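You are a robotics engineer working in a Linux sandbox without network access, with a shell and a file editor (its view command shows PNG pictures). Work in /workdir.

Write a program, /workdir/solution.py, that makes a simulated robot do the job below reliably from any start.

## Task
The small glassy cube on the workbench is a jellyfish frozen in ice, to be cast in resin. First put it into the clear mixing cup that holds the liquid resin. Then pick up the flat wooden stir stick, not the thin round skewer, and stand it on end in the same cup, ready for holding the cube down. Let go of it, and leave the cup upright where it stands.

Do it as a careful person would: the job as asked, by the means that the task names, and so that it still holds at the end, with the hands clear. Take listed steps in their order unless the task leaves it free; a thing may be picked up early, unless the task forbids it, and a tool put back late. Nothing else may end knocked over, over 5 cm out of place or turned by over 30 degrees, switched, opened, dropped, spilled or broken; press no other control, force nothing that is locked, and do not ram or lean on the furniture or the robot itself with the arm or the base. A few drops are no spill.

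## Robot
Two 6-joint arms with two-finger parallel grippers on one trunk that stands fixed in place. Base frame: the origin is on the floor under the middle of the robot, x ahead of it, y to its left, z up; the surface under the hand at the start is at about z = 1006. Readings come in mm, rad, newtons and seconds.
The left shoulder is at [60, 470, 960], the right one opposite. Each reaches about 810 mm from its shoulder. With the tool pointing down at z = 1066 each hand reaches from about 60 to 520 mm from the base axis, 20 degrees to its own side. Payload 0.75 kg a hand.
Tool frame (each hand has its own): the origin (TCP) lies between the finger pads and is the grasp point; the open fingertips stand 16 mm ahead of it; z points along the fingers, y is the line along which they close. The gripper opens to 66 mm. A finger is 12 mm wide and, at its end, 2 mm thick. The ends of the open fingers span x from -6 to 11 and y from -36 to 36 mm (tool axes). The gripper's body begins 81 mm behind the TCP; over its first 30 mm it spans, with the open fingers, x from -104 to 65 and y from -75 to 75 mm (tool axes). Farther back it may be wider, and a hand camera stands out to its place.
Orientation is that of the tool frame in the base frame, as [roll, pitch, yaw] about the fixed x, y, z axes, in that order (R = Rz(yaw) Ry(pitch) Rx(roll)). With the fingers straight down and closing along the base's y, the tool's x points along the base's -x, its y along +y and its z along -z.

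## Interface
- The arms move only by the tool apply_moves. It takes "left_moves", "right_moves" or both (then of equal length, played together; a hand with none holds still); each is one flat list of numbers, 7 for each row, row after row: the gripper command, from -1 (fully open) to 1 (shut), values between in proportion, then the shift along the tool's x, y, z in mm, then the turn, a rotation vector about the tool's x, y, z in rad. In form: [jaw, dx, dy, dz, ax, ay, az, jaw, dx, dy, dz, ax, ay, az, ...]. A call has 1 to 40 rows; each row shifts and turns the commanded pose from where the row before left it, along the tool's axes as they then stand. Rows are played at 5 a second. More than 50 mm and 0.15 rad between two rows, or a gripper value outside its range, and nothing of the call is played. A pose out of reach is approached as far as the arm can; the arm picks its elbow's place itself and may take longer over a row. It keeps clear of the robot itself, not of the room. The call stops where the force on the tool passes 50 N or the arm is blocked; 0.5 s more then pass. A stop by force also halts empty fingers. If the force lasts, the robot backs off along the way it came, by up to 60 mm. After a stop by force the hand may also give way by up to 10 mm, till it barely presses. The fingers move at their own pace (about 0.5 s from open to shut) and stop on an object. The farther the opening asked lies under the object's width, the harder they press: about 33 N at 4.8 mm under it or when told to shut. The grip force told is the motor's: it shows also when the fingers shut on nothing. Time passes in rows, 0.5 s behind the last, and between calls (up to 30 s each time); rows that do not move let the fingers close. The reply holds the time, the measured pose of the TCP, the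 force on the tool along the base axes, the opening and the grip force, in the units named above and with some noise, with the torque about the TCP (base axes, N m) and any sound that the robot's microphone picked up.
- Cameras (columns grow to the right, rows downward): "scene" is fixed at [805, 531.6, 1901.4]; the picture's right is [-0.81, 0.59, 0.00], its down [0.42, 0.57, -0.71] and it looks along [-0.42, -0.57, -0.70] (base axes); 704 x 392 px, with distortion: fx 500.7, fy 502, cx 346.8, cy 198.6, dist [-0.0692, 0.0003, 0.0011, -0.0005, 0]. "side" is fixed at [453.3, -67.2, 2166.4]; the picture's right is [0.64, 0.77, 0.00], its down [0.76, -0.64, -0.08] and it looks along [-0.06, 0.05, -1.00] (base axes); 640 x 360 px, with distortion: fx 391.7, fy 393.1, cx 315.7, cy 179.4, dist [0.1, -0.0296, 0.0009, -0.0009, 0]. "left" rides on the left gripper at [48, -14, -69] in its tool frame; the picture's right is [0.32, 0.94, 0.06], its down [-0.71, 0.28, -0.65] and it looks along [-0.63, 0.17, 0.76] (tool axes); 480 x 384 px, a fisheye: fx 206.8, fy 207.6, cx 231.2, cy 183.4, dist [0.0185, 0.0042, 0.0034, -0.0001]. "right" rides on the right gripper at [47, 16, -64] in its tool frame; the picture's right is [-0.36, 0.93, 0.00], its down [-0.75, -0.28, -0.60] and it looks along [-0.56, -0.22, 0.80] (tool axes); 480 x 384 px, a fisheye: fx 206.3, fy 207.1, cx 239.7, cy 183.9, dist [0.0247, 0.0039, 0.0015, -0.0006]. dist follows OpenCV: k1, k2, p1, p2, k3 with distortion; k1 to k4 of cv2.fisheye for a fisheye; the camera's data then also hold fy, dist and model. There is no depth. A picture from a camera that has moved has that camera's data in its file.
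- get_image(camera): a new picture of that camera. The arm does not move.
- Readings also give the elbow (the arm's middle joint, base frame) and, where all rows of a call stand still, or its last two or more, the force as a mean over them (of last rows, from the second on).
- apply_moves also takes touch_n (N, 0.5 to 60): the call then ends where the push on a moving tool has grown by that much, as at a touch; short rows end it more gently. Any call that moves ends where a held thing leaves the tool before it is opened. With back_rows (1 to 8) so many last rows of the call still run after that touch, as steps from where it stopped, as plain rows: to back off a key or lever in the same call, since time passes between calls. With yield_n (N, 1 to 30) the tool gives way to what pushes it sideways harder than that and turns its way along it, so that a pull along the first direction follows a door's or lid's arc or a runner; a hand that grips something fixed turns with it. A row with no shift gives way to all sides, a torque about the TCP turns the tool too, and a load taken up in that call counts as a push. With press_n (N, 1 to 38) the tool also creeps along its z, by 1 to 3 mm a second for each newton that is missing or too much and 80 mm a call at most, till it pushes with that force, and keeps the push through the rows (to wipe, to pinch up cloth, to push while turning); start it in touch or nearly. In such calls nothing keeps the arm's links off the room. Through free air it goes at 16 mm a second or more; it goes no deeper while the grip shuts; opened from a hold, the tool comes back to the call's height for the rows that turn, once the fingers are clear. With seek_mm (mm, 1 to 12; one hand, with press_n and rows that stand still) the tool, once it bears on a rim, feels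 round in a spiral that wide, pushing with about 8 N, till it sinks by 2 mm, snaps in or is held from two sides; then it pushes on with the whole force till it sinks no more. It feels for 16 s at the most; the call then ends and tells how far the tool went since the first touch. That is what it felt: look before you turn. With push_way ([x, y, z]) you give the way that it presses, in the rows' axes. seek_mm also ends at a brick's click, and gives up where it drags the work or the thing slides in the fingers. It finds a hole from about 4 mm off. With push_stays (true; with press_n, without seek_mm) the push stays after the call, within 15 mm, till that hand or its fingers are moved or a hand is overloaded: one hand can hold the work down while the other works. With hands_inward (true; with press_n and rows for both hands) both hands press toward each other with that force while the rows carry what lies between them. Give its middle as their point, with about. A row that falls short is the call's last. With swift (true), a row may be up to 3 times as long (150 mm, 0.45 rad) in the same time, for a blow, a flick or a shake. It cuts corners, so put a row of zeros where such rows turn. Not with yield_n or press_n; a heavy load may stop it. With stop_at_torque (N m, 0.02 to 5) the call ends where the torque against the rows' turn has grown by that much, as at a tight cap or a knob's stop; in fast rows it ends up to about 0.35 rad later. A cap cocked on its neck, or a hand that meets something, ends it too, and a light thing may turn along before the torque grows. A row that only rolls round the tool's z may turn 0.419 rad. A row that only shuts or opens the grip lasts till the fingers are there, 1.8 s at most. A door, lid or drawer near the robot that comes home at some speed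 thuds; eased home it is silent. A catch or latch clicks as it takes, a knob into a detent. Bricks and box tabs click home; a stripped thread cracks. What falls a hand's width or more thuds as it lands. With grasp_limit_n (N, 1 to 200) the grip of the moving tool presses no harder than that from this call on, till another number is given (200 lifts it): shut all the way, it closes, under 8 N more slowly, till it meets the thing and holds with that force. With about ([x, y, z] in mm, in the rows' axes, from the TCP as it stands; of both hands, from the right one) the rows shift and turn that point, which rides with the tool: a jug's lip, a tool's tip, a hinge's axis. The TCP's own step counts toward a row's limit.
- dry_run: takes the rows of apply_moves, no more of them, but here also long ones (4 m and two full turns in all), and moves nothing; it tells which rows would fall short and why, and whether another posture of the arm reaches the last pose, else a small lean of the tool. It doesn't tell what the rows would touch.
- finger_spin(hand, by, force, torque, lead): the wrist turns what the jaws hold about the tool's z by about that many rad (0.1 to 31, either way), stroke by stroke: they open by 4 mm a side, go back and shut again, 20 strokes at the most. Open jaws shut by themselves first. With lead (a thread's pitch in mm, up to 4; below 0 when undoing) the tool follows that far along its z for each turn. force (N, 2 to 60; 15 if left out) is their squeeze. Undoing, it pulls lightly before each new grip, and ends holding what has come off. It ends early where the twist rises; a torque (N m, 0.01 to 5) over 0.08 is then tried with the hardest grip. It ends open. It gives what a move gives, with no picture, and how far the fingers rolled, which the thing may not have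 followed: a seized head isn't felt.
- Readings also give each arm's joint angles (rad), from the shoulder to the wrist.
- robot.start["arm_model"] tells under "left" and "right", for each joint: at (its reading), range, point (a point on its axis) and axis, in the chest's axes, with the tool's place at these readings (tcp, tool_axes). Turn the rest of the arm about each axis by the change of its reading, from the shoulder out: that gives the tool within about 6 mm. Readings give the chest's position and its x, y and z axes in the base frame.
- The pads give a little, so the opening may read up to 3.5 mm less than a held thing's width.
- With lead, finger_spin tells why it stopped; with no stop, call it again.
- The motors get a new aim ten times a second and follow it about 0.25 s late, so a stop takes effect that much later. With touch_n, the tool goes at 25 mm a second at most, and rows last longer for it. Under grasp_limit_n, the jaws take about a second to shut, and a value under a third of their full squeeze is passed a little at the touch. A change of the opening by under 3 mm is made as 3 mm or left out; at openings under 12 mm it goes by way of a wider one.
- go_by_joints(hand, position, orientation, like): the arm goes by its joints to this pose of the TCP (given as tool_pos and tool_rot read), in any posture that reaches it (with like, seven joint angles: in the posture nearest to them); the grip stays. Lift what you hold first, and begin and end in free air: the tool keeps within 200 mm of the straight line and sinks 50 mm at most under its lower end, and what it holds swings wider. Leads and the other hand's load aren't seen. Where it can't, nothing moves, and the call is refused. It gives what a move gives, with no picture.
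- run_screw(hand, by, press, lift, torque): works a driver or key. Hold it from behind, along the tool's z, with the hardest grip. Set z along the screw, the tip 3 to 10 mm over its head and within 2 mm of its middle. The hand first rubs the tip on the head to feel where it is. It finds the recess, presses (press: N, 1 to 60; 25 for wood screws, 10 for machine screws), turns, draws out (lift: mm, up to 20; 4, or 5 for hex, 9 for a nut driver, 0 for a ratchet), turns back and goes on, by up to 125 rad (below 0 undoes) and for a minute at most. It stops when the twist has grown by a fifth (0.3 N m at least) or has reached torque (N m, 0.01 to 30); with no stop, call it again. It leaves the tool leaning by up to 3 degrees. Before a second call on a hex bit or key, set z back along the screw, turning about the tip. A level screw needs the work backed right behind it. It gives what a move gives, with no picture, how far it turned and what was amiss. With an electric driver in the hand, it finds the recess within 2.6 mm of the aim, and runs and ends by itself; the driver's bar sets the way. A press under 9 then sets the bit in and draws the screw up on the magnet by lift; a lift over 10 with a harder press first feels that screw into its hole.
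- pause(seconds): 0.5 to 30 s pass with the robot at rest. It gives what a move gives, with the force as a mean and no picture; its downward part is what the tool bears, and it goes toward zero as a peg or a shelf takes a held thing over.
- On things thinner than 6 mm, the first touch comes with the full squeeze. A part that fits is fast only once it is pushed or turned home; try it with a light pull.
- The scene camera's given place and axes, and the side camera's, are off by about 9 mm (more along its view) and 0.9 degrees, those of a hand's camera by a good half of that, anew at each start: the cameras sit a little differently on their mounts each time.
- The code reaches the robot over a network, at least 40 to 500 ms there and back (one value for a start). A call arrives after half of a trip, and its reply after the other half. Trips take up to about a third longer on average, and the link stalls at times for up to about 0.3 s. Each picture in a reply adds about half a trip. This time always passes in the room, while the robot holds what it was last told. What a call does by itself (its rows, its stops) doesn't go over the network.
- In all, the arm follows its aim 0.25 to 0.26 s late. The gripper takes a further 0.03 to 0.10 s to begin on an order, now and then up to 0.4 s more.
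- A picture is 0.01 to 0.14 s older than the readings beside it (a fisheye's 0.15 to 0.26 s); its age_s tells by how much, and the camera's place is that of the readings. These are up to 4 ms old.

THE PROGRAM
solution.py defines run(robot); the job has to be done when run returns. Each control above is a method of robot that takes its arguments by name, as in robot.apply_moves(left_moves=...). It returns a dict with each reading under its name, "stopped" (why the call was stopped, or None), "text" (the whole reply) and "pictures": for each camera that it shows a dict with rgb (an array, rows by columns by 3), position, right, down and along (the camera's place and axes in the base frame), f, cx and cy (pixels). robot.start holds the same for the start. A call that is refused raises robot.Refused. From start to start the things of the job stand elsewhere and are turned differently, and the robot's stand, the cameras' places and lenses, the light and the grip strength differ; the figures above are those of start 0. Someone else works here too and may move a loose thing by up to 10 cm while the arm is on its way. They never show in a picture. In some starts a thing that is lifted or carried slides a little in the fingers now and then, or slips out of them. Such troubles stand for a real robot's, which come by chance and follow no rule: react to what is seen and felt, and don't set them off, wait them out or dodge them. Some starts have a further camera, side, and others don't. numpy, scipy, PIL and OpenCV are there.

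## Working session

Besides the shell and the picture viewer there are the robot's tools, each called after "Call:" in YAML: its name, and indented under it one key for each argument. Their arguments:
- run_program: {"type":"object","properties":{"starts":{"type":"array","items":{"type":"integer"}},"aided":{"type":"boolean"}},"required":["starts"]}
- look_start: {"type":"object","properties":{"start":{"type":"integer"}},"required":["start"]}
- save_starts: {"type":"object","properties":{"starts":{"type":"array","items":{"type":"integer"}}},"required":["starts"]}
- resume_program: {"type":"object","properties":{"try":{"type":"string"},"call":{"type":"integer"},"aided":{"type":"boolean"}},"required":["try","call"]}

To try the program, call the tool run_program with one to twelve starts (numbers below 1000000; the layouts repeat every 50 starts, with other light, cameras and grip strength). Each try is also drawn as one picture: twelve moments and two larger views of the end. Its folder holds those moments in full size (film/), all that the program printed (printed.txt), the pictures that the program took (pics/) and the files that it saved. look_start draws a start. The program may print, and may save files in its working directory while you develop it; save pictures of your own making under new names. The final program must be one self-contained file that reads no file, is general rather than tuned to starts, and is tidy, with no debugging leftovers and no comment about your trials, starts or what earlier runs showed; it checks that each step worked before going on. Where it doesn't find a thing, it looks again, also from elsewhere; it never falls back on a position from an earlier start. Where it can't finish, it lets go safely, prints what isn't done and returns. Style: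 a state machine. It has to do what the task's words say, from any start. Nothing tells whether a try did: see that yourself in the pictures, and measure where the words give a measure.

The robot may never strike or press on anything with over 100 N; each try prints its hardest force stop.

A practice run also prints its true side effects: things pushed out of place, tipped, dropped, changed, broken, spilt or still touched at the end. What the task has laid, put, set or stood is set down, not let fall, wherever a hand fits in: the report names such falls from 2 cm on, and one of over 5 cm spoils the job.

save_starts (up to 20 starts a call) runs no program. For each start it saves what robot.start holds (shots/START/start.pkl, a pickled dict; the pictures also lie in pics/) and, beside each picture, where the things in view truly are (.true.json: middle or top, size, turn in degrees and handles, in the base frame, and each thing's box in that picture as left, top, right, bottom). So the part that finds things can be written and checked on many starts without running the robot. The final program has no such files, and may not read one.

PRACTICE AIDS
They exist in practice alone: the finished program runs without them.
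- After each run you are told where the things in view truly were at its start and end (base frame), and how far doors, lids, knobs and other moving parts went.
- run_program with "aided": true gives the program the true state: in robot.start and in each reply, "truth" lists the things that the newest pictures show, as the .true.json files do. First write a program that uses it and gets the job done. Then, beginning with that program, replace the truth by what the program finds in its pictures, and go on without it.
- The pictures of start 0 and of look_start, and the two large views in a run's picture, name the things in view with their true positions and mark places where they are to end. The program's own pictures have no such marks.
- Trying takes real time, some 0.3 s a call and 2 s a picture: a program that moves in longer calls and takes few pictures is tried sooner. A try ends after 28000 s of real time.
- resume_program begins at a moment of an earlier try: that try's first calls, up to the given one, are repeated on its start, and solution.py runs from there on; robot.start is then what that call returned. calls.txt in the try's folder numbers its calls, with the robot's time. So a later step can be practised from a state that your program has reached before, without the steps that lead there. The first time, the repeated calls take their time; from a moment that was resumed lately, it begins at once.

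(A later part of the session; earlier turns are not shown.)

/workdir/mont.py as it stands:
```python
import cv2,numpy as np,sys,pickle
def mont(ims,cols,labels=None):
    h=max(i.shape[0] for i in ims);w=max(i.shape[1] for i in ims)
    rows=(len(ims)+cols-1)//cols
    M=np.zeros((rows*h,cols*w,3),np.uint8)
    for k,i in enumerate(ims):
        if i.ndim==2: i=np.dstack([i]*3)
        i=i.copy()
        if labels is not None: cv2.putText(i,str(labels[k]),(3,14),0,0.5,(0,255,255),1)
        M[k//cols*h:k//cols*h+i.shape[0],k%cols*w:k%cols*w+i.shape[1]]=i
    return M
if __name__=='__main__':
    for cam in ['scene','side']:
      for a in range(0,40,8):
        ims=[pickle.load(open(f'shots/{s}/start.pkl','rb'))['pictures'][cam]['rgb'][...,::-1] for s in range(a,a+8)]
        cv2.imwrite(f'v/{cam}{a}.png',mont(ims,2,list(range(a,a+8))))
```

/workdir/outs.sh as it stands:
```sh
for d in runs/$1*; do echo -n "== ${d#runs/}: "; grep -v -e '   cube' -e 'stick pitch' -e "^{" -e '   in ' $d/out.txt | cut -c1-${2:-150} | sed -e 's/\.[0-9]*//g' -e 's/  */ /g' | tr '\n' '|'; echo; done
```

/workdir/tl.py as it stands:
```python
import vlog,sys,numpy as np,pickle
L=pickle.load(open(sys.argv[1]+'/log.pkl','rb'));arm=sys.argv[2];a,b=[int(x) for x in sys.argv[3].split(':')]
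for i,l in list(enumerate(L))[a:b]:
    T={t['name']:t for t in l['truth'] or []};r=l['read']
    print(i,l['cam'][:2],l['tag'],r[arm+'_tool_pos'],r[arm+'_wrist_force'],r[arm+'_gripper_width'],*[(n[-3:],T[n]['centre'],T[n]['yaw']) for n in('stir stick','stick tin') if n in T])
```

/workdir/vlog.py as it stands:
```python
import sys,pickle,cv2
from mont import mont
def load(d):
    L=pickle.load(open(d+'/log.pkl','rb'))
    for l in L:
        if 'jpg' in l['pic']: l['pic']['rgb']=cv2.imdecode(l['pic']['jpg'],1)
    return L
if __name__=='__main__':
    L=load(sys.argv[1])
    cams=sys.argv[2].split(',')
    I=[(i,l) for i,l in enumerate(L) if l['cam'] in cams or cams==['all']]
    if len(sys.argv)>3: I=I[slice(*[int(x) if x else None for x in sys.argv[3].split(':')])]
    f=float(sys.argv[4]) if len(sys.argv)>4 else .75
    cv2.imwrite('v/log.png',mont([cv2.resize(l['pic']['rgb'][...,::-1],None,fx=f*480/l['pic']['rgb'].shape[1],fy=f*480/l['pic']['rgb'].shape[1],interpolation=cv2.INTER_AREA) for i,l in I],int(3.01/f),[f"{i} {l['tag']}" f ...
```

Call:
run_program:
  starts: [57,61,12,14,15,16,17,18,19,20,21,22]
  aided: true

```text
start 57: the program ran to its end; ended at 315 s after 219 calls; force stops 0; side effects: none; picture: runs/012_start57/film.png
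truly, at the start (base frame, mm): jellyfish ice cube middle [378.0, 176.0, 1000.0], turned 122.0 degrees; mixing cup middle [441.0, -11.0, 1046.0], turned -88.0 degrees; stir stick middle [466.0, -204.0, 982.0], turned -86.0 degrees; sanding block middle [494.0, -431.0, 994.0], turned -126.0 degrees; kitchen scale tare button middle [548.0, 471.0, 1000.0], slid to -0.0 (shut 0.0, open 2.0); stick tin middle [402.0, -211.0, 1038.0], turned -107.0 degrees; sanding block middle [551.0, -546.0, 994.0], turned -36.0 degrees; kitchen scale middle [641.0, 524.0, 989.0], turned -93.0 degrees; tongs middle [604.0, -236.0, 996.0], turned -53.0 degrees; hard felt polishing block middle [693.0, -452.0, 997.0], turned -119.0 degrees; ice cube mould middle [613.0, 724.0, 1006.0], turned -97.0 degrees; spare mixing cup middle [700.0, 349.0, 1049.0], turned -12.0 degrees; blue dye bottle cap middle [640.0, 191.0, 1093.0], turned -71.0 degrees
truly, at the end (base frame, mm): jellyfish ice cube middle [451.0, -1.0, 1055.0], turned -43.0 degrees; mixing cup middle [441.0, -11.0, 1046.0], turned -88.0 degrees; stir stick middle [420.0, -34.0, 1083.0], turned -137.0 degrees; stick tin middle [402.0, -211.0, 1038.0], turned -107.0 degrees; sanding block middle [494.0, -431.0, 994.0], turned -126.0 degrees; kitchen scale tare button middle [548.0, 471.0, 1000.0], slid to -0.0 (shut 0.0, open 2.0); blue dye bottle cap middle [640.0, 191.0, 1093.0], turned -71.0 degrees; sanding block middle [551.0, -546.0, 994.0], turned -36.0 degrees
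truly, parts that move: kitchen scale tare button slides from 0 (shut) to 2 (open) mm: -0 at the start, -0 to -0 on the way, -0 at the end

start 61: the program ran to its end; ended at 347 s after 271 calls; force stops 2, the hardest at 62 N; side effects: stick pot tipped; stick pot was pushed out of place; stick pot is still touched; picture: runs/012_start61/film.png
truly, at the start (base frame, mm): jellyfish ice cube middle [322.0, 111.0, 884.0], turned -41.0 degrees; mixing cup middle [357.0, -72.0, 925.0], turned -73.0 degrees; stir stick middle [344.0, -248.0, 868.0], turned -93.0 degrees; stick tin middle [296.0, -238.0, 918.0], turned -148.0 degrees; sanding block middle [373.0, -399.0, 879.0], turned -82.0 degrees; bamboo skewer middle [466.0, -176.0, 868.0], turned 21.0 degrees; tongs middle [554.0, -288.0, 881.0], turned -54.0 degrees; hard felt polishing block middle [469.0, -448.0, 881.0], turned -83.0 degrees; ice cube mould middle [616.0, 553.0, 890.0], turned -25.0 degrees; sanding block middle [391.0, -516.0, 879.0], turned -99.0 degrees
truly, at the end (base frame, mm): jellyfish ice cube middle [365.0, -66.0, 944.0], turned -63.0 degrees; mixing cup middle [357.0, -72.0, 925.0], turned -73.0 degrees; stir stick middle [331.0, -71.0, 958.0], turned 140.0 degrees; sanding block middle [373.0, -399.0, 879.0], turned -82.0 degrees; sanding block middle [391.0, -516.0, 879.0], turned -99.0 degrees; stick tin middle [155.0, -228.0, 867.0], turned -94.0 degrees; hard felt polishing block middle [469.0, -448.0, 881.0], turned -83.0 degrees; bamboo skewer middle [466.0, -176.0, 868.0], turned 21.0 degrees; tongs middle [554.0, -288.0, 881.0], turned -54.0 degrees
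truly, parts that move: kitchen scale tare button slides from 0 (shut) to 2 (open) mm: -0 at the start, -0 to -0 on the way, -0 at the end; vacuum chamber lid turns from 0 (shut) to 105 (open) degrees: -0 at the start, -0 to -0 on the way, -0 at the end

start 12: the program ran to its end; ended at 196 s after 159 calls; force stops 0; side effects: none; picture: runs/012_start12/film.png
truly, at the start (base frame, mm): jellyfish ice cube middle [504.0, 199.0, 833.0], turned -123.0 degrees; mixing cup middle [564.0, -66.0, 874.0], turned -16.0 degrees; stir stick middle [583.0, -241.0, 817.0], turned -96.0 degrees; stick tin middle [526.0, -251.0, 867.0], turned -69.0 degrees
truly, at the end (base frame, mm): jellyfish ice cube middle [575.0, -67.0, 892.0], turned -17.0 degrees; mixing cup middle [564.0, -67.0, 874.0], turned -16.0 degrees; stir stick middle [537.0, -62.0, 909.0], turned 165.0 degrees; stick tin middle [526.0, -251.0, 867.0], turned -69.0 degrees; kitchen scale tare button middle [581.0, 279.0, 833.0], slid to -0.0 (shut 0.0, open 2.0); measuring beaker middle [519.0, 569.0, 845.0], turned -7.0 degrees
truly, parts that move: kitchen scale tare button slides from 0 (shut) to 2 (open) mm: -0 at the start, -0 to -0 on the way, -0 at the end; resin pump slides from 0 (shut) to 25 (open) mm: -0 at the start, -0 to -0 on the way, -0 at the end; dial turns from 0 (shut) to 355 (open) degrees: 0 at the start, 0 to 0 on the way, 0 at the end; curing box drawer slides from 0 (shut) to 117 (open) mm: 0 at the start, 0 to 0 on the way, 0 at the end

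start 14: the program ran to its end; ended at 176 s after 163 calls; force stops 0; side effects: none; picture: runs/012_start14/film.png
truly, at the start (base frame, mm): jellyfish ice cube middle [358.0, 274.0, 931.0], turned 176.0 degrees; mixing cup middle [641.0, 74.0, 976.0], turned -113.0 degrees; stir stick middle [547.0, -93.0, 913.0], turned -99.0 degrees; sanding block middle [651.0, -427.0, 924.0], turned -133.0 degrees; sanding block middle [575.0, -227.0, 924.0], turned -33.0 degrees; kitchen scale tare button middle [678.0, 428.0, 931.0], slid to -0.0 (shut 0.0, open 2.0)
truly, at the end (base frame, mm): mixing cup middle [641.0, 74.0, 976.0], turned -113.0 degrees; stir stick middle [612.0, 61.0, 1013.0], turned 162.0 degrees; stick tin middle [482.0, -94.0, 968.0], turned -129.0 degrees; sanding block middle [575.0, -227.0, 924.0], turned -33.0 degrees
truly, parts that move: kitchen scale tare button slides from 0 (shut) to 2 (open) mm: -0 at the start, -0 to -0 on the way, -0 at the end

start 15: the program ran to its end; ended at 312 s after 235 calls; force stops 0; side effects: none; picture: runs/012_start15/film.png
truly, at the start (base frame, mm): jellyfish ice cube middle [432.0, 138.0, 834.0], turned 144.0 degrees; mixing cup middle [368.0, -76.0, 877.0], turned -87.0 degrees; stir stick middle [372.0, -267.0, 818.0], turned -110.0 degrees; stick tin middle [320.0, -247.0, 869.0], turned -88.0 degrees; blue dye bottle cap middle [604.0, 114.0, 908.0], turned -106.0 degrees; sanding block middle [424.0, -395.0, 828.0], turned -140.0 degrees; tongs middle [531.0, -269.0, 831.0], turned 13.0 degrees; bamboo skewer middle [515.0, -184.0, 817.0], turned -6.0 degrees; blue dye bottle middle [604.0, 114.0, 864.0], turned -106.0 degrees
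truly, at the end (base frame, mm): jellyfish ice cube middle [379.0, -69.0, 892.0], turned 41.0 degrees; mixing cup middle [368.0, -76.0, 877.0], turned -87.0 degrees; stir stick middle [342.0, -89.0, 912.0], turned -112.0 degrees; stick tin middle [320.0, -247.0, 869.0], turned -88.0 degrees; sanding block middle [424.0, -395.0, 828.0], turned -140.0 degrees; kitchen scale tare button middle [520.0, 418.0, 834.0], slid to -0.0 (shut 0.0, open 2.0); tongs middle [531.0, -269.0, 831.0], turned 13.0 degrees; sanding block middle [417.0, -565.0, 828.0], turned -87.0 degrees; bamboo skewer middle [515.0, -184.0, 817.0], turned -6.0 degrees; hard felt polishing block middle [552.0, -495.0, 829.0], turned -105.0 degrees
truly, parts that move: kitchen scale tare button slides from 0 (shut) to 2 (open) mm: -0 at the start, -0 to -0 on the way, -0 at the end

start 16: the program ran to its end; ended at 202 s after 173 calls; force stops 0; side effects: none; picture: runs/012_start16/film.png
truly, at the start (base frame, mm): jellyfish ice cube middle [434.0, 33.0, 984.0], turned 130.0 degrees; mixing cup middle [586.0, 53.0, 1030.0], turned 57.0 degrees; stir stick middle [548.0, -199.0, 966.0], turned -101.0 degrees; sanding block middle [552.0, -423.0, 978.0], turned -34.0 degrees; sanding block middle [553.0, -536.0, 978.0], turned -71.0 degrees; stick tin middle [487.0, -203.0, 1022.0], turned -109.0 degrees; hard felt polishing block middle [680.0, -438.0, 981.0], turned -100.0 degrees; kitchen scale tare button middle [679.0, 384.0, 984.0], slid to -0.0 (shut 0.0, open 2.0)
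truly, at the end (base frame, mm): mixing cup middle [586.0, 53.0, 1030.0], turned 57.0 degrees; stir stick middle [565.0, 30.0, 1066.0], turned -175.0 degrees; stick tin middle [487.0, -203.0, 1022.0], turned -109.0 degrees; sanding block middle [552.0, -423.0, 978.0], turned -34.0 degrees
truly, parts that move: kitchen scale tare button slides from 0 (shut) to 2 (open) mm: -0 at the start, -0 to -0 on the way, -0 at the end

start 17: the program ran to its end; ended at 302 s after 251 calls; force stops 0; side effects: none; picture: runs/012_start17/film.png
truly, at the start (base frame, mm): jellyfish ice cube middle [482.0, 95.0, 851.0], turned -168.0 degrees; mixing cup middle [672.0, -71.0, 892.0], turned -62.0 degrees; stir stick middle [439.0, -208.0, 834.0], turned -82.0 degrees; blue dye bottle cap middle [563.0, 147.0, 916.0], turned -51.0 degrees; stick tin middle [515.0, -249.0, 885.0], turned -80.0 degrees; blue dye bottle middle [563.0, 147.0, 877.0], turned -51.0 degrees
truly, at the end (base frame, mm): jellyfish ice cube middle [680.0, -60.0, 910.0], turned -130.0 degrees; mixing cup middle [672.0, -71.0, 892.0], turned -62.0 degrees; stir stick middle [655.0, -92.0, 926.0], turned 88.0 degrees; stick tin middle [515.0, -249.0, 885.0], turned -80.0 degrees; kitchen scale tare button middle [553.0, 386.0, 851.0], slid to -0.0 (shut 0.0, open 2.0); blue dye bottle cap middle [563.0, 147.0, 916.0], turned -51.0 degrees; sanding block middle [585.0, -369.0, 845.0], turned -98.0 degrees
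truly, parts that move: kitchen scale tare button slides from 0 (shut) to 2 (open) mm: -0 at the start, -0 to -0 on the way, -0 at the end; dial turns from 0 (shut) to 355 (open) degrees: 0 at the start, 0 to 0 on the way, 0 at the end; resin pump slides from 0 (shut) to 29 (open) mm: -0 at the start, -0 to -0 on the way, -0 at the end; curing box drawer slides from 0 (shut) to 118 (open) mm: 0 at the start, 0 to 0 on the way, 0 at the end; curing box start button slides from 0 (shut) to 1 (open) mm: -0 at the start, -0 to -0 on the way, -0 at the end; vacuum chamber lid turns from 0 (shut) to 105 (open) degrees: -0 at the start, -0 to -0 on the way, -0 at the end

start 18: the program ran to its end; ended at 251 s after 197 calls; force stops 1, the hardest at 50 N; side effects: none; picture: runs/012_start18/film.png
truly, at the start (base frame, mm): jellyfish ice cube middle [352.0, 265.0, 824.0], turned -26.0 degrees; mixing cup middle [587.0, 107.0, 865.0], turned 25.0 degrees; stir stick middle [521.0, -87.0, 807.0], turned -87.0 degrees; stick tin middle [465.0, -90.0, 857.0], turned -68.0 degrees; blue dye bottle cap middle [566.0, 226.0, 893.0], turned -42.0 degrees; blue dye bottle middle [566.0, 226.0, 851.0], turned -42.0 degrees
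truly, at the end (base frame, mm): jellyfish ice cube middle [589.0, 104.0, 881.0], turned -26.0 degrees; mixing cup middle [587.0, 107.0, 865.0], turned 25.0 degrees; stir stick middle [449.0, -181.0, 807.0], turned -42.0 degrees; stick tin middle [463.0, -86.0, 857.0], turned -71.0 degrees; sanding block middle [606.0, -195.0, 817.0], turned -103.0 degrees; bamboo skewer middle [643.0, 11.0, 807.0], turned 9.0 degrees; sanding block middle [570.0, -338.0, 817.0], turned -53.0 degrees; tongs middle [731.0, -111.0, 820.0], turned -43.0 degrees; hard felt polishing block middle [686.0, -335.0, 819.0], turned -97.0 degrees; blue dye bottle cap middle [566.0, 226.0, 893.0], turned -42.0 degrees; blue dye bottle middle [566.0, 226.0, 851.0], turned -42.0 degrees
truly, parts that move: kitchen scale tare button slides from 0 (shut) to 2 (open) mm: -0 at the start, -0 to -0 on the way, -0 at the end; dial turns from 0 (shut) to 355 (open) degrees: 0 at the start, 0 to 0 on the way, 0 at the end; resin pump slides from 0 (shut) to 26 (open) mm: -0 at the start, -0 to -0 on the way, -0 at the end; curing box drawer slides from 0 (shut) to 117 (open) mm: 0 at the start, 0 to 0 on the way, 0 at the end; curing box start button slides from 0 (shut) to 1 (open) mm: -0 at the start, -0 to -0 on the way, -0 at the end

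start 19: the program ran to its end; ended at 238 s after 205 calls; force stops 0; side effects: none; picture: runs/012_start19/film.png
truly, at the start (base frame, mm): jellyfish ice cube middle [454.0, 130.0, 929.0], turned 53.0 degrees; mixing cup middle [590.0, 34.0, 971.0], turned -17.0 degrees; stir stick middle [613.0, -164.0, 913.0], turned -98.0 degrees; measuring beaker middle [491.0, 746.0, 945.0], turned -67.0 degrees; ice cube mould middle [560.0, 677.0, 938.0], turned -21.0 degrees; spare mixing cup middle [643.0, 328.0, 975.0], turned -103.0 degrees; kitchen scale tare button middle [650.0, 447.0, 929.0], slid to -0.0 (shut 0.0, open 2.0); sanding block middle [643.0, -416.0, 924.0], turned -136.0 degrees; vent valve middle [643.0, -718.0, 1069.0], turned to 0.0 degrees (shut 0.0, open 90.0); kitchen scale middle [661.0, 544.0, 919.0], turned -39.0 degrees; sanding block middle [632.0, -303.0, 924.0], turned -98.0 degrees; distilled water bottle middle [577.0, 775.0, 1010.0], turned -57.0 degrees; stick tin middle [565.0, -171.0, 963.0], turned -105.0 degrees
truly, at the end (base frame, mm): jellyfish ice cube middle [603.0, 39.0, 988.0], turned 109.0 degrees; mixing cup middle [590.0, 34.0, 971.0], turned -17.0 degrees; stir stick middle [565.0, 23.0, 1005.0], turned 164.0 degrees; stick tin middle [562.0, -170.0, 963.0], turned -105.0 degrees
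truly, parts that move: kitchen scale tare button slides from 0 (shut) to 2 (open) mm: -0 at the start, -0 to -0 on the way, -0 at the end; vent valve turns from 0 (shut) to 90 (open) degrees: 0 at the start, 0 to 0 on the way, 0 at the end; vacuum chamber lid turns from 0 (shut) to 105 (open) degrees: -0 at the start, -0 to -0 on the way, -0 at the end; curing box start button slides from 0 (shut) to 2 (open) mm: -0 at the start, -0 to -0 on the way, -0 at the end; curing box drawer slides from 0 (shut) to 119 (open) mm: 0 at the start, 0 to 0 on the way, 0 at the end

start 20: the program ran to its end; ended at 214 s after 158 calls; force stops 0; side effects: none; picture: runs/012_start20/film.png
truly, at the start (base frame, mm): jellyfish ice cube middle [306.0, 9.0, 905.0], turned -165.0 degrees; mixing cup middle [445.0, -33.0, 947.0], turned -72.0 degrees; stir stick middle [442.0, -203.0, 889.0], turned -89.0 degrees; stick tin middle [382.0, -206.0, 939.0], turned -91.0 degrees; kitchen scale tare button middle [534.0, 401.0, 905.0], slid to -0.0 (shut 0.0, open 2.0); bamboo skewer middle [564.0, -138.0, 889.0], turned 29.0 degrees; sanding block middle [478.0, -361.0, 900.0], turned -77.0 degrees; kitchen scale middle [618.0, 449.0, 896.0], turned -93.0 degrees; ice cube mould middle [618.0, 611.0, 914.0], turned -111.0 degrees
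truly, at the end (base frame, mm): jellyfish ice cube middle [455.0, -24.0, 964.0], turned -142.0 degrees; mixing cup middle [445.0, -33.0, 947.0], turned -72.0 degrees; stir stick middle [422.0, -48.0, 981.0], turned 175.0 degrees; stick tin middle [382.0, -206.0, 939.0], turned -91.0 degrees; sanding block middle [478.0, -361.0, 900.0], turned -77.0 degrees; sanding block middle [460.0, -511.0, 900.0], turned -63.0 degrees; kitchen scale tare button middle [534.0, 401.0, 905.0], slid to -0.0 (shut 0.0, open 2.0); blue dye bottle cap middle [607.0, 145.0, 989.0], turned -84.0 degrees
truly, parts that move: kitchen scale tare button slides from 0 (shut) to 2 (open) mm: -0 at the start, -0 to -0 on the way, -0 at the end; vacuum chamber lid turns from 0 (shut) to 105 (open) degrees: -0 at the start, -0 to -0 on the way, -0 at the end

start 21: the program ran to its end; ended at 215 s after 163 calls; force stops 0; side effects: none; picture: runs/012_start21/film.png
truly, at the start (base frame, mm): jellyfish ice cube middle [507.0, 171.0, 924.0], turned 67.0 degrees; mixing cup middle [613.0, 19.0, 970.0], turned 70.0 degrees; stir stick middle [605.0, -231.0, 906.0], turned -107.0 degrees; stick tin middle [548.0, -242.0, 961.0], turned -32.0 degrees; sanding block middle [626.0, -428.0, 917.0], turned -49.0 degrees; sanding block middle [657.0, -550.0, 917.0], turned -105.0 degrees
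truly, at the end (base frame, mm): jellyfish ice cube middle [624.0, 27.0, 980.0], turned 41.0 degrees; mixing cup middle [613.0, 19.0, 970.0], turned 70.0 degrees; stir stick middle [590.0, -4.0, 1008.0], turned -179.0 degrees; stick tin middle [548.0, -242.0, 961.0], turned -32.0 degrees
truly, parts that move: kitchen scale tare button slides from 0 (shut) to 2 (open) mm: -0 at the start, -0 to -0 on the way, -0 at the end; vacuum chamber lid turns from 0 (shut) to 105 (open) degrees: -0 at the start, -0 to -0 on the way, -0 at the end; curing box start button slides from 0 (shut) to 2 (open) mm: -0 at the start, -0 to -0 on the way, -0 at the end; curing box drawer slides from 0 (shut) to 130 (open) mm: 0 at the start, 0 to 0 on the way, 0 at the end

start 22: the program ran to its end; ended at 393 s after 280 calls; force stops 4, the hardest at 64 N; side effects: none; picture: runs/012_start22/film.png
truly, at the start (base frame, mm): jellyfish ice cube middle [488.0, 272.0, 924.0], turned -139.0 degrees; mixing cup middle [692.0, 178.0, 970.0], turned 33.0 degrees; stir stick middle [485.0, 48.0, 907.0], turned -6.0 degrees; sanding block middle [613.0, -330.0, 918.0], turned -102.0 degrees
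truly, at the end (base frame, mm): jellyfish ice cube middle [689.0, 171.0, 979.0], turned -108.0 degrees; mixing cup middle [692.0, 178.0, 970.0], turned 33.0 degrees; stir stick middle [485.0, 48.0, 907.0], turned -6.0 degrees
truly, parts that move: kitchen scale tare button slides from 0 (shut) to 2 (open) mm: -0 at the start, -0 to -0 on the way, -0 at the end
```

```bash
cd /workdir; for s in 61 18 22 57 15 17; do bash outs.sh 012_start$s 130; done; grep -h END runs/012*/out.txt; python3 tl.py runs/012_start61 right 30:100 | grep -v -e survey -e view -e high | cut -c1-170 | head -22; python3 - <<'E'
import vlog,cv2
from mont import mont
I=[];N=[]
for s,cam in((61,'right'),(18,'right'),(22,'left')):
    L=vlog.load(f'runs/012_start{s}')
    k=[i for i,l in enumerate(L) if l['cam']==cam and l['tag'] in('low','at','fail','high') and i>28 and (l['read'][cam+'_gripper_width']<50 or l['tag']=='fail')]
    for i in (k[:4] if s!=18 else k[-4:]): I.append(cv2.resize(L[i]['pic']['rgb'][...,::-1],None,fx=.75,fy=.75,interpolation=cv2.INTER_AREA));N.append(f'{s} {i} {L[i]["tag"]}')
cv2.imwrite('v/a.png',mont(I,4,N))
E
```

```text
== 012_start61: cube right tilt 21| at [1 0 3] [11, 26, -1]| shut [12, 29, 0]|stick right tilt 25| at [ 0 -0 5] [1, -7, 25]| shut [-3, -4, 15]|FAILED stick shuffled|stick right tilt 30| at [0 0 6] [-1, -11, 29]| > ['stopped in row 1 (right hand): the force on the tool passed its limit at 61 N (the readings are from after the stop); the co|FAILED stick the right arm stopped: stopped in row 1 (right hand): the force on the tool passed its limit at 61 N (the readings ar|stick right tilt 30| at [1 0 7 ] [1, -8, 29]| > ['stopped in row 1 (right hand): the force on the tool passed its limit at 62 N (the readings are from after the stop); the co|FAILED stick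 the right arm stopped: stopped in row 1 (right hand): the force on the tool passed its limit at 62 N (the readings ar|stick right tilt 30| at [ 0 -0 7 ] [1, -6, 21]| shut [-2, -3, 14]|END stick lean 26 foot 7 cube [ 8 6 19] tin moved [-141 10] cup moved [0 0]|
== 012_start18: cube left tilt 25| at [ 1 -0 -0] [1, -2, 8]| shut [3, -2, 8]|stick right tilt 30| at [ 0 -0 4] [-1, -4, 18]| shut [-12, -7, 17]|FAILED stick shuffled|stick left tilt 39| > ['stopped in row 1 (left hand): the force on the tool passed its limit at 50 N (the readings are from after the stop); the com|FAILED stick the left arm stopped: stopped in row 1 (left hand): the force on the tool passed its limit at 50 N (the readings are |stick left tilt 39|FAILED stick the left arm stopped: it fell short|Traceback (most recent call last):| File "solutionpy", line 700, in run| try: sarm=None;sdo(name);break| ~~~~^^^^^^| File "solutionpy", line 652, in do| else: armtouch_down(gpose)| ~~~~~~~~~~~~~~^^^^^^^^| File "solutionpy", line 230, in touch_down| selfnudge(npr_[0 * miss[:2] * (miss[2] < -5), min(miss[2] + 9, -3)])| ~~~~~~~~~~^^^^^^^^^^^^^^^^^^^^^^^^^^^^^^^^^^^^^^^^^^^^^^^^^^^^^^^^^^^^^^^^| File "solutionpy", line 207, in nudge| selfstraight(shifted(selfaim, shift), step)| ~~~~~~~~~~~~~^^^^^^^^^^^^^^^^^^^^^^^^^^^^^^^^| File "solutionpy", line 201, in straight| selfplay(aims)| ~~~~~~~~~^^^^^^| File "solutionpy", line 190, in play| raise StepFailed(f"the {selfname} arm stopped: {reply['stopped'] or 'it fell short'}")|<run_path>StepFailed: the left arm stopped: it fell short||During handling of the above exception, another exception occurred:||Traceback (most recent call last):| File "solutionpy", line 711, in run| try: Collect(robot)run()| ~~~~~~~~~~~~~~~~~~^^| File "solutionpy", line 704, in run| agrip(66);aline(sPraised(a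,apose,spts(a),sPceiling()+25));slook('fail',aname);spark(a);slook('survey',aname,'scen| ~~~~~~^^^^^^^^^^^^^^^^^^^^^^^^^^^^^^^^^^^^^^^^^^^^^^^^| File "solutionpy", line 204, in line| selfstraight(selfas_read(pose), step)| ~~~~~~~~~~~~~^^^^^^^^^^^^^^^^^^^^^^^^^^| File "solutionpy", line 201, in straight| selfplay(aims)| ~~~~~~~~~^^^^^^| File "solutionpy", line 190, in play| raise StepFailed(f"the {selfname} arm stopped: {reply['stopped'] or 'it fell short'}")|<run_path>StepFailed: the left arm stopped: it fell short||
== 012_start22: cube left tilt 25| at [ 0 -0 0] [1, -0, 6]| shut [3, -0, 6]|FAILED cube shuffled|cube left tilt 25| at [ 0 0 -1] [3, -0, 5]| shut [-9, 5, 1]|stick left tilt 30| > ['stopped in row 1 (left hand): the force on the tool passed its limit at 64 N (the readings are from after the stop); the com|FAILED stick the left arm stopped: stopped in row 1 (left hand): the force on the tool passed its limit at 64 N (the readings are |stick left tilt 30| > ['stopped in row 1 (left hand): the force on the tool passed its limit at 60 N (the readings are from after the stop); the com|FAILED stick the left arm stopped: stopped in row 1 (left hand): the force on the tool passed its limit at 60 N (the readings are |stick left tilt 30| > ['stopped in row 1 (left hand): the force on the tool passed its limit at 63 N (the readings are from after the stop); the com|FAILED stick the left arm stopped: stopped in row 1 (left hand): the force on the tool passed its limit at 63 N (the readings are |stick left tilt 30| > ['stopped in row 1 (left hand): the force on the tool passed its limit at 64 N (the readings are from after the stop); the com|FAILED stick the left arm stopped: stopped in row 1 (left hand): the force on the tool passed its limit at 64 N (the readings are |END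 stick lean 90 foot 0 cube [-3 -7 9] tin moved False cup moved [0 0]|
== 012_start57: cube left tilt 25| at [-0 0 3] [-12, 8, -7]| shut [-7, 6, 0]|stick right tilt 30| at [-0 -0 1] [10, -1, 15]| shut [2, -2, 10]|FAILED stick shuffled|stick right tilt 30| at [-0 -0 1 ] [27, 4, 14]| shut [23, 2, 15]|END stick lean 22 foot 5 cube [10 10 9] tin moved [0 0] cup moved [0 0]|
== 012_start15: cube left tilt 21| at [ 5 -3 10] [11, -9, 28]| shut [9, -9, 29]|FAILED cube missed|cube left tilt 21| at [-10 5 -17] [-5, 4, -4]| shut [-2, 1, 0]|relay|FAILED cube relayed|cube right tilt 16| at [0 1 1] [3, 5, 6]| shut [-7, -13, 3]|stick right tilt 30| at [ 0 0 -0] [-1, -4, 13]| shut [2, -2, 9]|END stick lean 25 foot 7 cube [11 7 15] tin moved [0 0] cup moved [0 0]|
== 012_start17: cube right tilt 53| at [1 0 0] [-13, -31, 2]| shut [7, 15, 4]|FAILED cube shuffled|cube right tilt 30| at [1 1 2] [0, -0, 4]| shut [-16, -19, 3]|stick right tilt 30| at [0 0 3] [7, 11, 21]| shut [3, 6, 19]|FAILED stick shuffled|stick right tilt 30| at [1 0 4 ] [-3, 3, 24]| shut [-9, -4, 24]|END stick lean 26 foot 8 cube [ 8 11 18] tin moved [0 0] cup moved [0 0]|
END stick lean 25.0 foot 8.0 cube [11.  0. 18.] tin moved [0. 0.] cup moved [ 0. -1.]
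END stick lean 23.0 foot 6.0 cube [13.  4. 10.] tin moved [0. 0.] cup moved [0. 0.]
END stick lean 25.0 foot 7.0 cube [11.  7. 15.] tin moved [0. 0.] cup moved [0. 0.]
END stick lean 23.0 foot 5.0 cube [ 8. 11.  9.] tin moved [0. 0.] cup moved [0. 0.]
END stick lean 26.0 foot 8.0 cube [ 8. 11. 18.] tin moved [0. 0.] cup moved [0. 0.]
END stick lean 26.0 foot 7.0 cube [13.  5. 17.] tin moved [-3.  1.] cup moved [0. 0.]
END stick lean 26.0 foot 8.0 cube [10.  9. 17.] tin moved [0. 0.] cup moved [0. 0.]
END stick lean 23.0 foot 7.0 cube [11.  8. 10.] tin moved [0. 0.] cup moved [0. 0.]
END stick lean 90.0 foot 0.0 cube [-3. -7.  9.] tin moved False cup moved [0. 0.]
END stick lean 22.0 foot 5.0 cube [10. 10.  9.] tin moved [0. 0.] cup moved [0. 0.]
END stick lean 26.0 foot 7.0 cube [ 8.  6. 19.] tin moved [-141.   10.] cup moved [0. 0.]
34 ri mid [343.3, -312.1, 963.4] [0.7, -2.0, 7.8] 35.9 ('ick', [344.0, -248.0, 868.0], -93.0) ('tin', [296.0, -238.0, 918.0], -148.0)
35 ri low [340.6, -317.2, 914.3] [0.7, 0.6, 6.3] 35.9 ('ick', [344.0, -248.0, 868.0], -93.0) ('tin', [296.0, -238.0, 918.0], -148.0)
36 ri at [341.3, -318.0, 890.2] [1.8, -7.2, 25.1] 36.9 ('ick', [344.0, -248.0, 868.0], -93.0) ('tin', [296.0, -238.0, 918.0], -148.0)
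37 ri held [336.1, -316.9, 926.4] [1.9, 1.7, -11.3] 19.3 ('ick', [339.0, -248.0, 904.0], -96.0) ('tin', [155.0, -228.0, 867.0], -94.0)
38 ri held [335.6, -316.5, 1043.3] [3.3, 1.5, -9.9] 19.3 ('ick', [343.0, -250.0, 1020.0], -98.0) ('tin', [155.0, -228.0, 867.0], -94.0)
39 sc held [335.6, -316.5, 1043.3] [3.3, 1.5, -9.9] 19.3 ('ick', [343.0, -250.0, 1020.0], -98.0) ('tin', [155.0, -228.0, 867.0], -94.0)
40 ri held [292.1, -231.3, 895.0] [-2.9, -1.2, 3.4] 19.3 ('ick', [291.0, -160.0, 876.0], -92.0) ('tin', [155.0, -228.0, 867.0], -94.0)
41 ri fail [291.4, -231.0, 1027.2] [2.4, 1.8, -9.8] 66.0 ('ick', [290.0, -160.0, 868.0], -91.0) ('tin', [155.0, -228.0, 867.0], -94.0)
49 ri mid [291.9, -228.1, 966.6] [0.2, 0.8, 7.4] 36.0 ('ick', [290.0, -160.0, 868.0], -91.0) ('tin', [155.0, -228.0, 867.0], -94.0)
50 ri low [289.3, -229.5, 920.1] [1.4, -0.7, 7.0] 36.0 ('ick', [290.0, -160.0, 868.0], -91.0) ('tin', [155.0, -228.0, 867.0], -94.0)
51 ri at [289.6, -230.0, 891.2] [-1.5, -11.6, 29.5] 37.2 ('ick', [290.0, -160.0, 868.0], -91.0) ('tin', [154.0, -228.0, 867.0], -94.0)
52 ri fail [290.9, -230.6, 1026.7] [1.3, 2.1, -10.0] 65.8 ('ick', [274.0, -156.0, 868.0], -83.0) ('tin', [155.0, -228.0, 867.0], -94.0)
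60 ri mid [289.4, -226.3, 975.1] [0.5, 0.2, 7.0] 35.9 ('ick', [274.0, -156.0, 868.0], -83.0) ('tin', [155.0, -228.0, 867.0], -94.0)
61 ri low [282.1, -225.8, 913.9] [0.5, -2.4, 5.3] 35.9 ('ick', [274.0, -156.0, 868.0], -83.0) ('tin', [155.0, -228.0, 867.0], -94.0)
62 ri at [283.6, -225.7, 891.4] [1.9, -8.3, 29.5] 37.0 ('ick', [274.0, -156.0, 868.0], -83.0) ('tin', [154.0, -228.0, 867.0], -94.0)
63 ri fail [284.5, -225.7, 1027.0] [1.7, 1.8, -10.3] 65.8 ('ick', [263.0, -156.0, 868.0], -79.0) ('tin', [155.0, -228.0, 867.0], -94.0)
71 ri mid [281.3, -223.4, 965.0] [0.7, 0.8, 6.6] 35.9 ('ick', [263.0, -156.0, 868.0], -79.0) ('tin', [155.0, -228.0, 867.0], -94.0)
72 ri low [276.7, -225.1, 914.7] [0.8, -1.7, 7.6] 35.9 ('ick', [263.0, -156.0, 868.0], -79.0) ('tin', [155.0, -228.0, 867.0], -94.0)
73 ri at [277.4, -225.6, 891.4] [1.6, -6.6, 21.7] 36.8 ('ick', [263.0, -156.0, 868.0], -79.0) ('tin', [155.0, -228.0, 867.0], -94.0)
74 ri held [274.3, -227.5, 924.7] [0.5, 1.3, -11.4] 19.3 ('ick', [251.0, -160.0, 901.0], -75.0) ('tin', [155.0, -228.0, 867.0], -94.0)
75 ri held [274.8, -228.4, 1046.5] [1.4, 1.9, -8.3] 19.3 ('ick', [258.0, -161.0, 1021.0], -77.0) ('tin', [155.0, -228.0, 867.0], -94.0)
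76 sc held [274.8, -228.4, 1046.5] [1.4, 1.9, -8.3] 19.3 ('ick', [258.0, -161.0, 1021.0], -77.0) ('tin', [155.0, -228.0, 867.0], -94.0)
```

View /workdir/v/a.png

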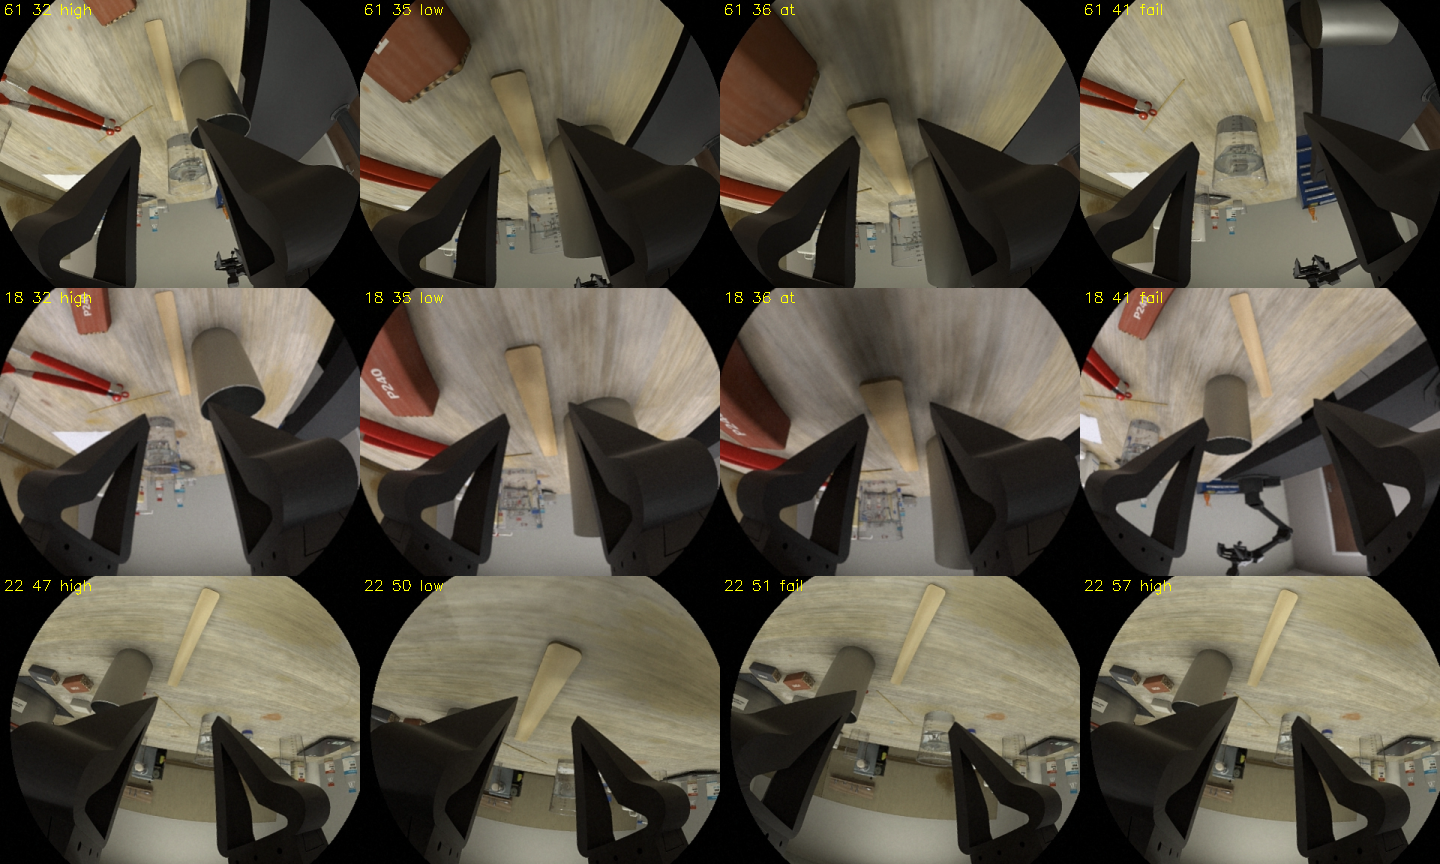

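```bash
cd /workdir && grep -m2 "  >" runs/012_start18/out.txt; tail -16 runs/012_start18/calls.txt | cut -c1-220;  python3 - <<'E'
import vlog,cv2
from mont import mont
I=[];N=[]
for s,cam in((18,'left'),(15,'left'),(22,'left')):
    L=vlog.load(f'runs/012_start{s}')
    k=[i for i,l in enumerate(L) if l['cam']==cam and l['tag'] in('low','at','fail','mid')]
    for i in {18:k[-5:-1],15:k[1:3]+k[5:7],22:k[-3:]}[s]:
        r=L[i]['read'];print(s,i,L[i]['tag'],r['left_tool_pos'],r['left_tool_rot'],r['left_joint angles'],r['left_wrist_force'],[t['centre'] for t in L[i]['truth'] if t['name']==('stir stick' if s!=15 else 'jellyfish ice cube')])
        if s!=22: I.append(cv2.resize(L[i]['pic']['rgb'][...,::-1],None,fx=.75,fy=.75,interpolation=cv2.INTER_AREA));N.append(f'{s} {i} {L[i]["tag"]}')
cv2.imwrite('v/a.png',mont(I,4,N))
E
```

```text
  > ['stopped in row 1 (left hand): the force on the tool passed its limit at 50 N (the readings are from after the stop); the commanded pose is now the measured one']
182 235.6 s apply_moves
183 236.5 s apply_moves
184 237.5 s apply_moves
185 238.4 s apply_moves
186 239.3 s apply_moves
187 240.2 s apply_moves
188 241.2 s apply_moves
189 242.2 s apply_moves
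190 243.1 s apply_moves
191 244.1 s apply_moves
192 245.0 s apply_moves
193 245.9 s apply_moves
194 246.9 s apply_moves
195 247.9 s apply_moves
196 249.0 s apply_moves
197 251.3 s apply_moves
18 49 mid [390.3, -115.2, 903.2] [-3.142, 0.684, 2.393] [1.126, 0.819, 0.0, 0.965, -0.351, 0.74, 0.56] [2.1, -6.8, 6.5] [[450.0, -171.0, 807.0]]
18 50 low [388.0, -113.5, 852.3] [-3.14, 0.684, 2.398] [1.129, 0.873, 0.0, 1.038, -0.415, 0.625, 0.648] [3.7, -5.7, 6.1] [[450.0, -171.0, 807.0]]
18 51 fail [385.7, -115.8, 951.8] [3.135, 0.694, 2.388] [1.136, 0.771, 0.0, 0.894, -0.333, 0.85, 0.524] [-2.3, 2.6, -9.7] [[450.0, -179.0, 807.0]]
18 59 mid [394.6, -126.1, 917.7] [-3.133, 0.698, 2.393] [1.126, 0.853, 0.0, 0.857, -0.325, 0.794, 0.525] [3.1, -6.4, 6.8] [[450.0, -179.0, 807.0]]
15 10 low [431.0, 138.6, 893.7] [-3.14, 0.358, 2.515] [0.745, 0.363, 0.0, 1.689, -0.059, 0.737, 0.154] [1.9, 0.5, 5.5] [[432.0, 138.0, 834.0]]
15 11 at [437.5, 134.9, 863.6] [3.14, 0.42, 2.511] [0.745, 0.408, 0.0, 1.749, -0.091, 0.569, 0.182] [11.0, -9.0, 28.9] [[435.0, 134.0, 834.0]]
15 21 low [438.9, 171.4, 893.2] [-3.136, 0.356, 2.456] [0.661, 0.319, 0.0, 1.759, 0.021, 0.709, -0.04] [-3.5, 1.0, 5.2] [[440.0, 171.0, 834.0]]
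15 22 at [430.2, 176.1, 836.0] [-3.136, 0.316, 2.468] [0.668, 0.412, 0.0, 1.824, 0.012, 0.592, -0.016] [-5.7, 4.7, -4.7] [[436.0, 161.0, 834.0]]
22 79 mid [402.1, 57.2, 994.6] [-3.14, 0.518, 3.037] [1.026, 0.407, 0.0, 1.311, -0.449, 1.134, 1.052] [4.4, -6.3, 4.6] [[485.0, 48.0, 907.0]]
22 80 low [404.4, 56.3, 950.0] [3.136, 0.52, 3.035] [1.025, 0.45, 0.0, 1.393, -0.483, 1.025, 1.115] [-3.9, 5.9, 1.1] [[485.0, 48.0, 907.0]]
22 81 fail [405.7, 54.6, 1078.1] [-3.129, 0.552, 3.04] [1.03, 0.4, 0.0, 1.054, -0.435, 1.347, 0.946] [-3.8, 6.7, -8.3] [[485.0, 48.0, 907.0]]
```

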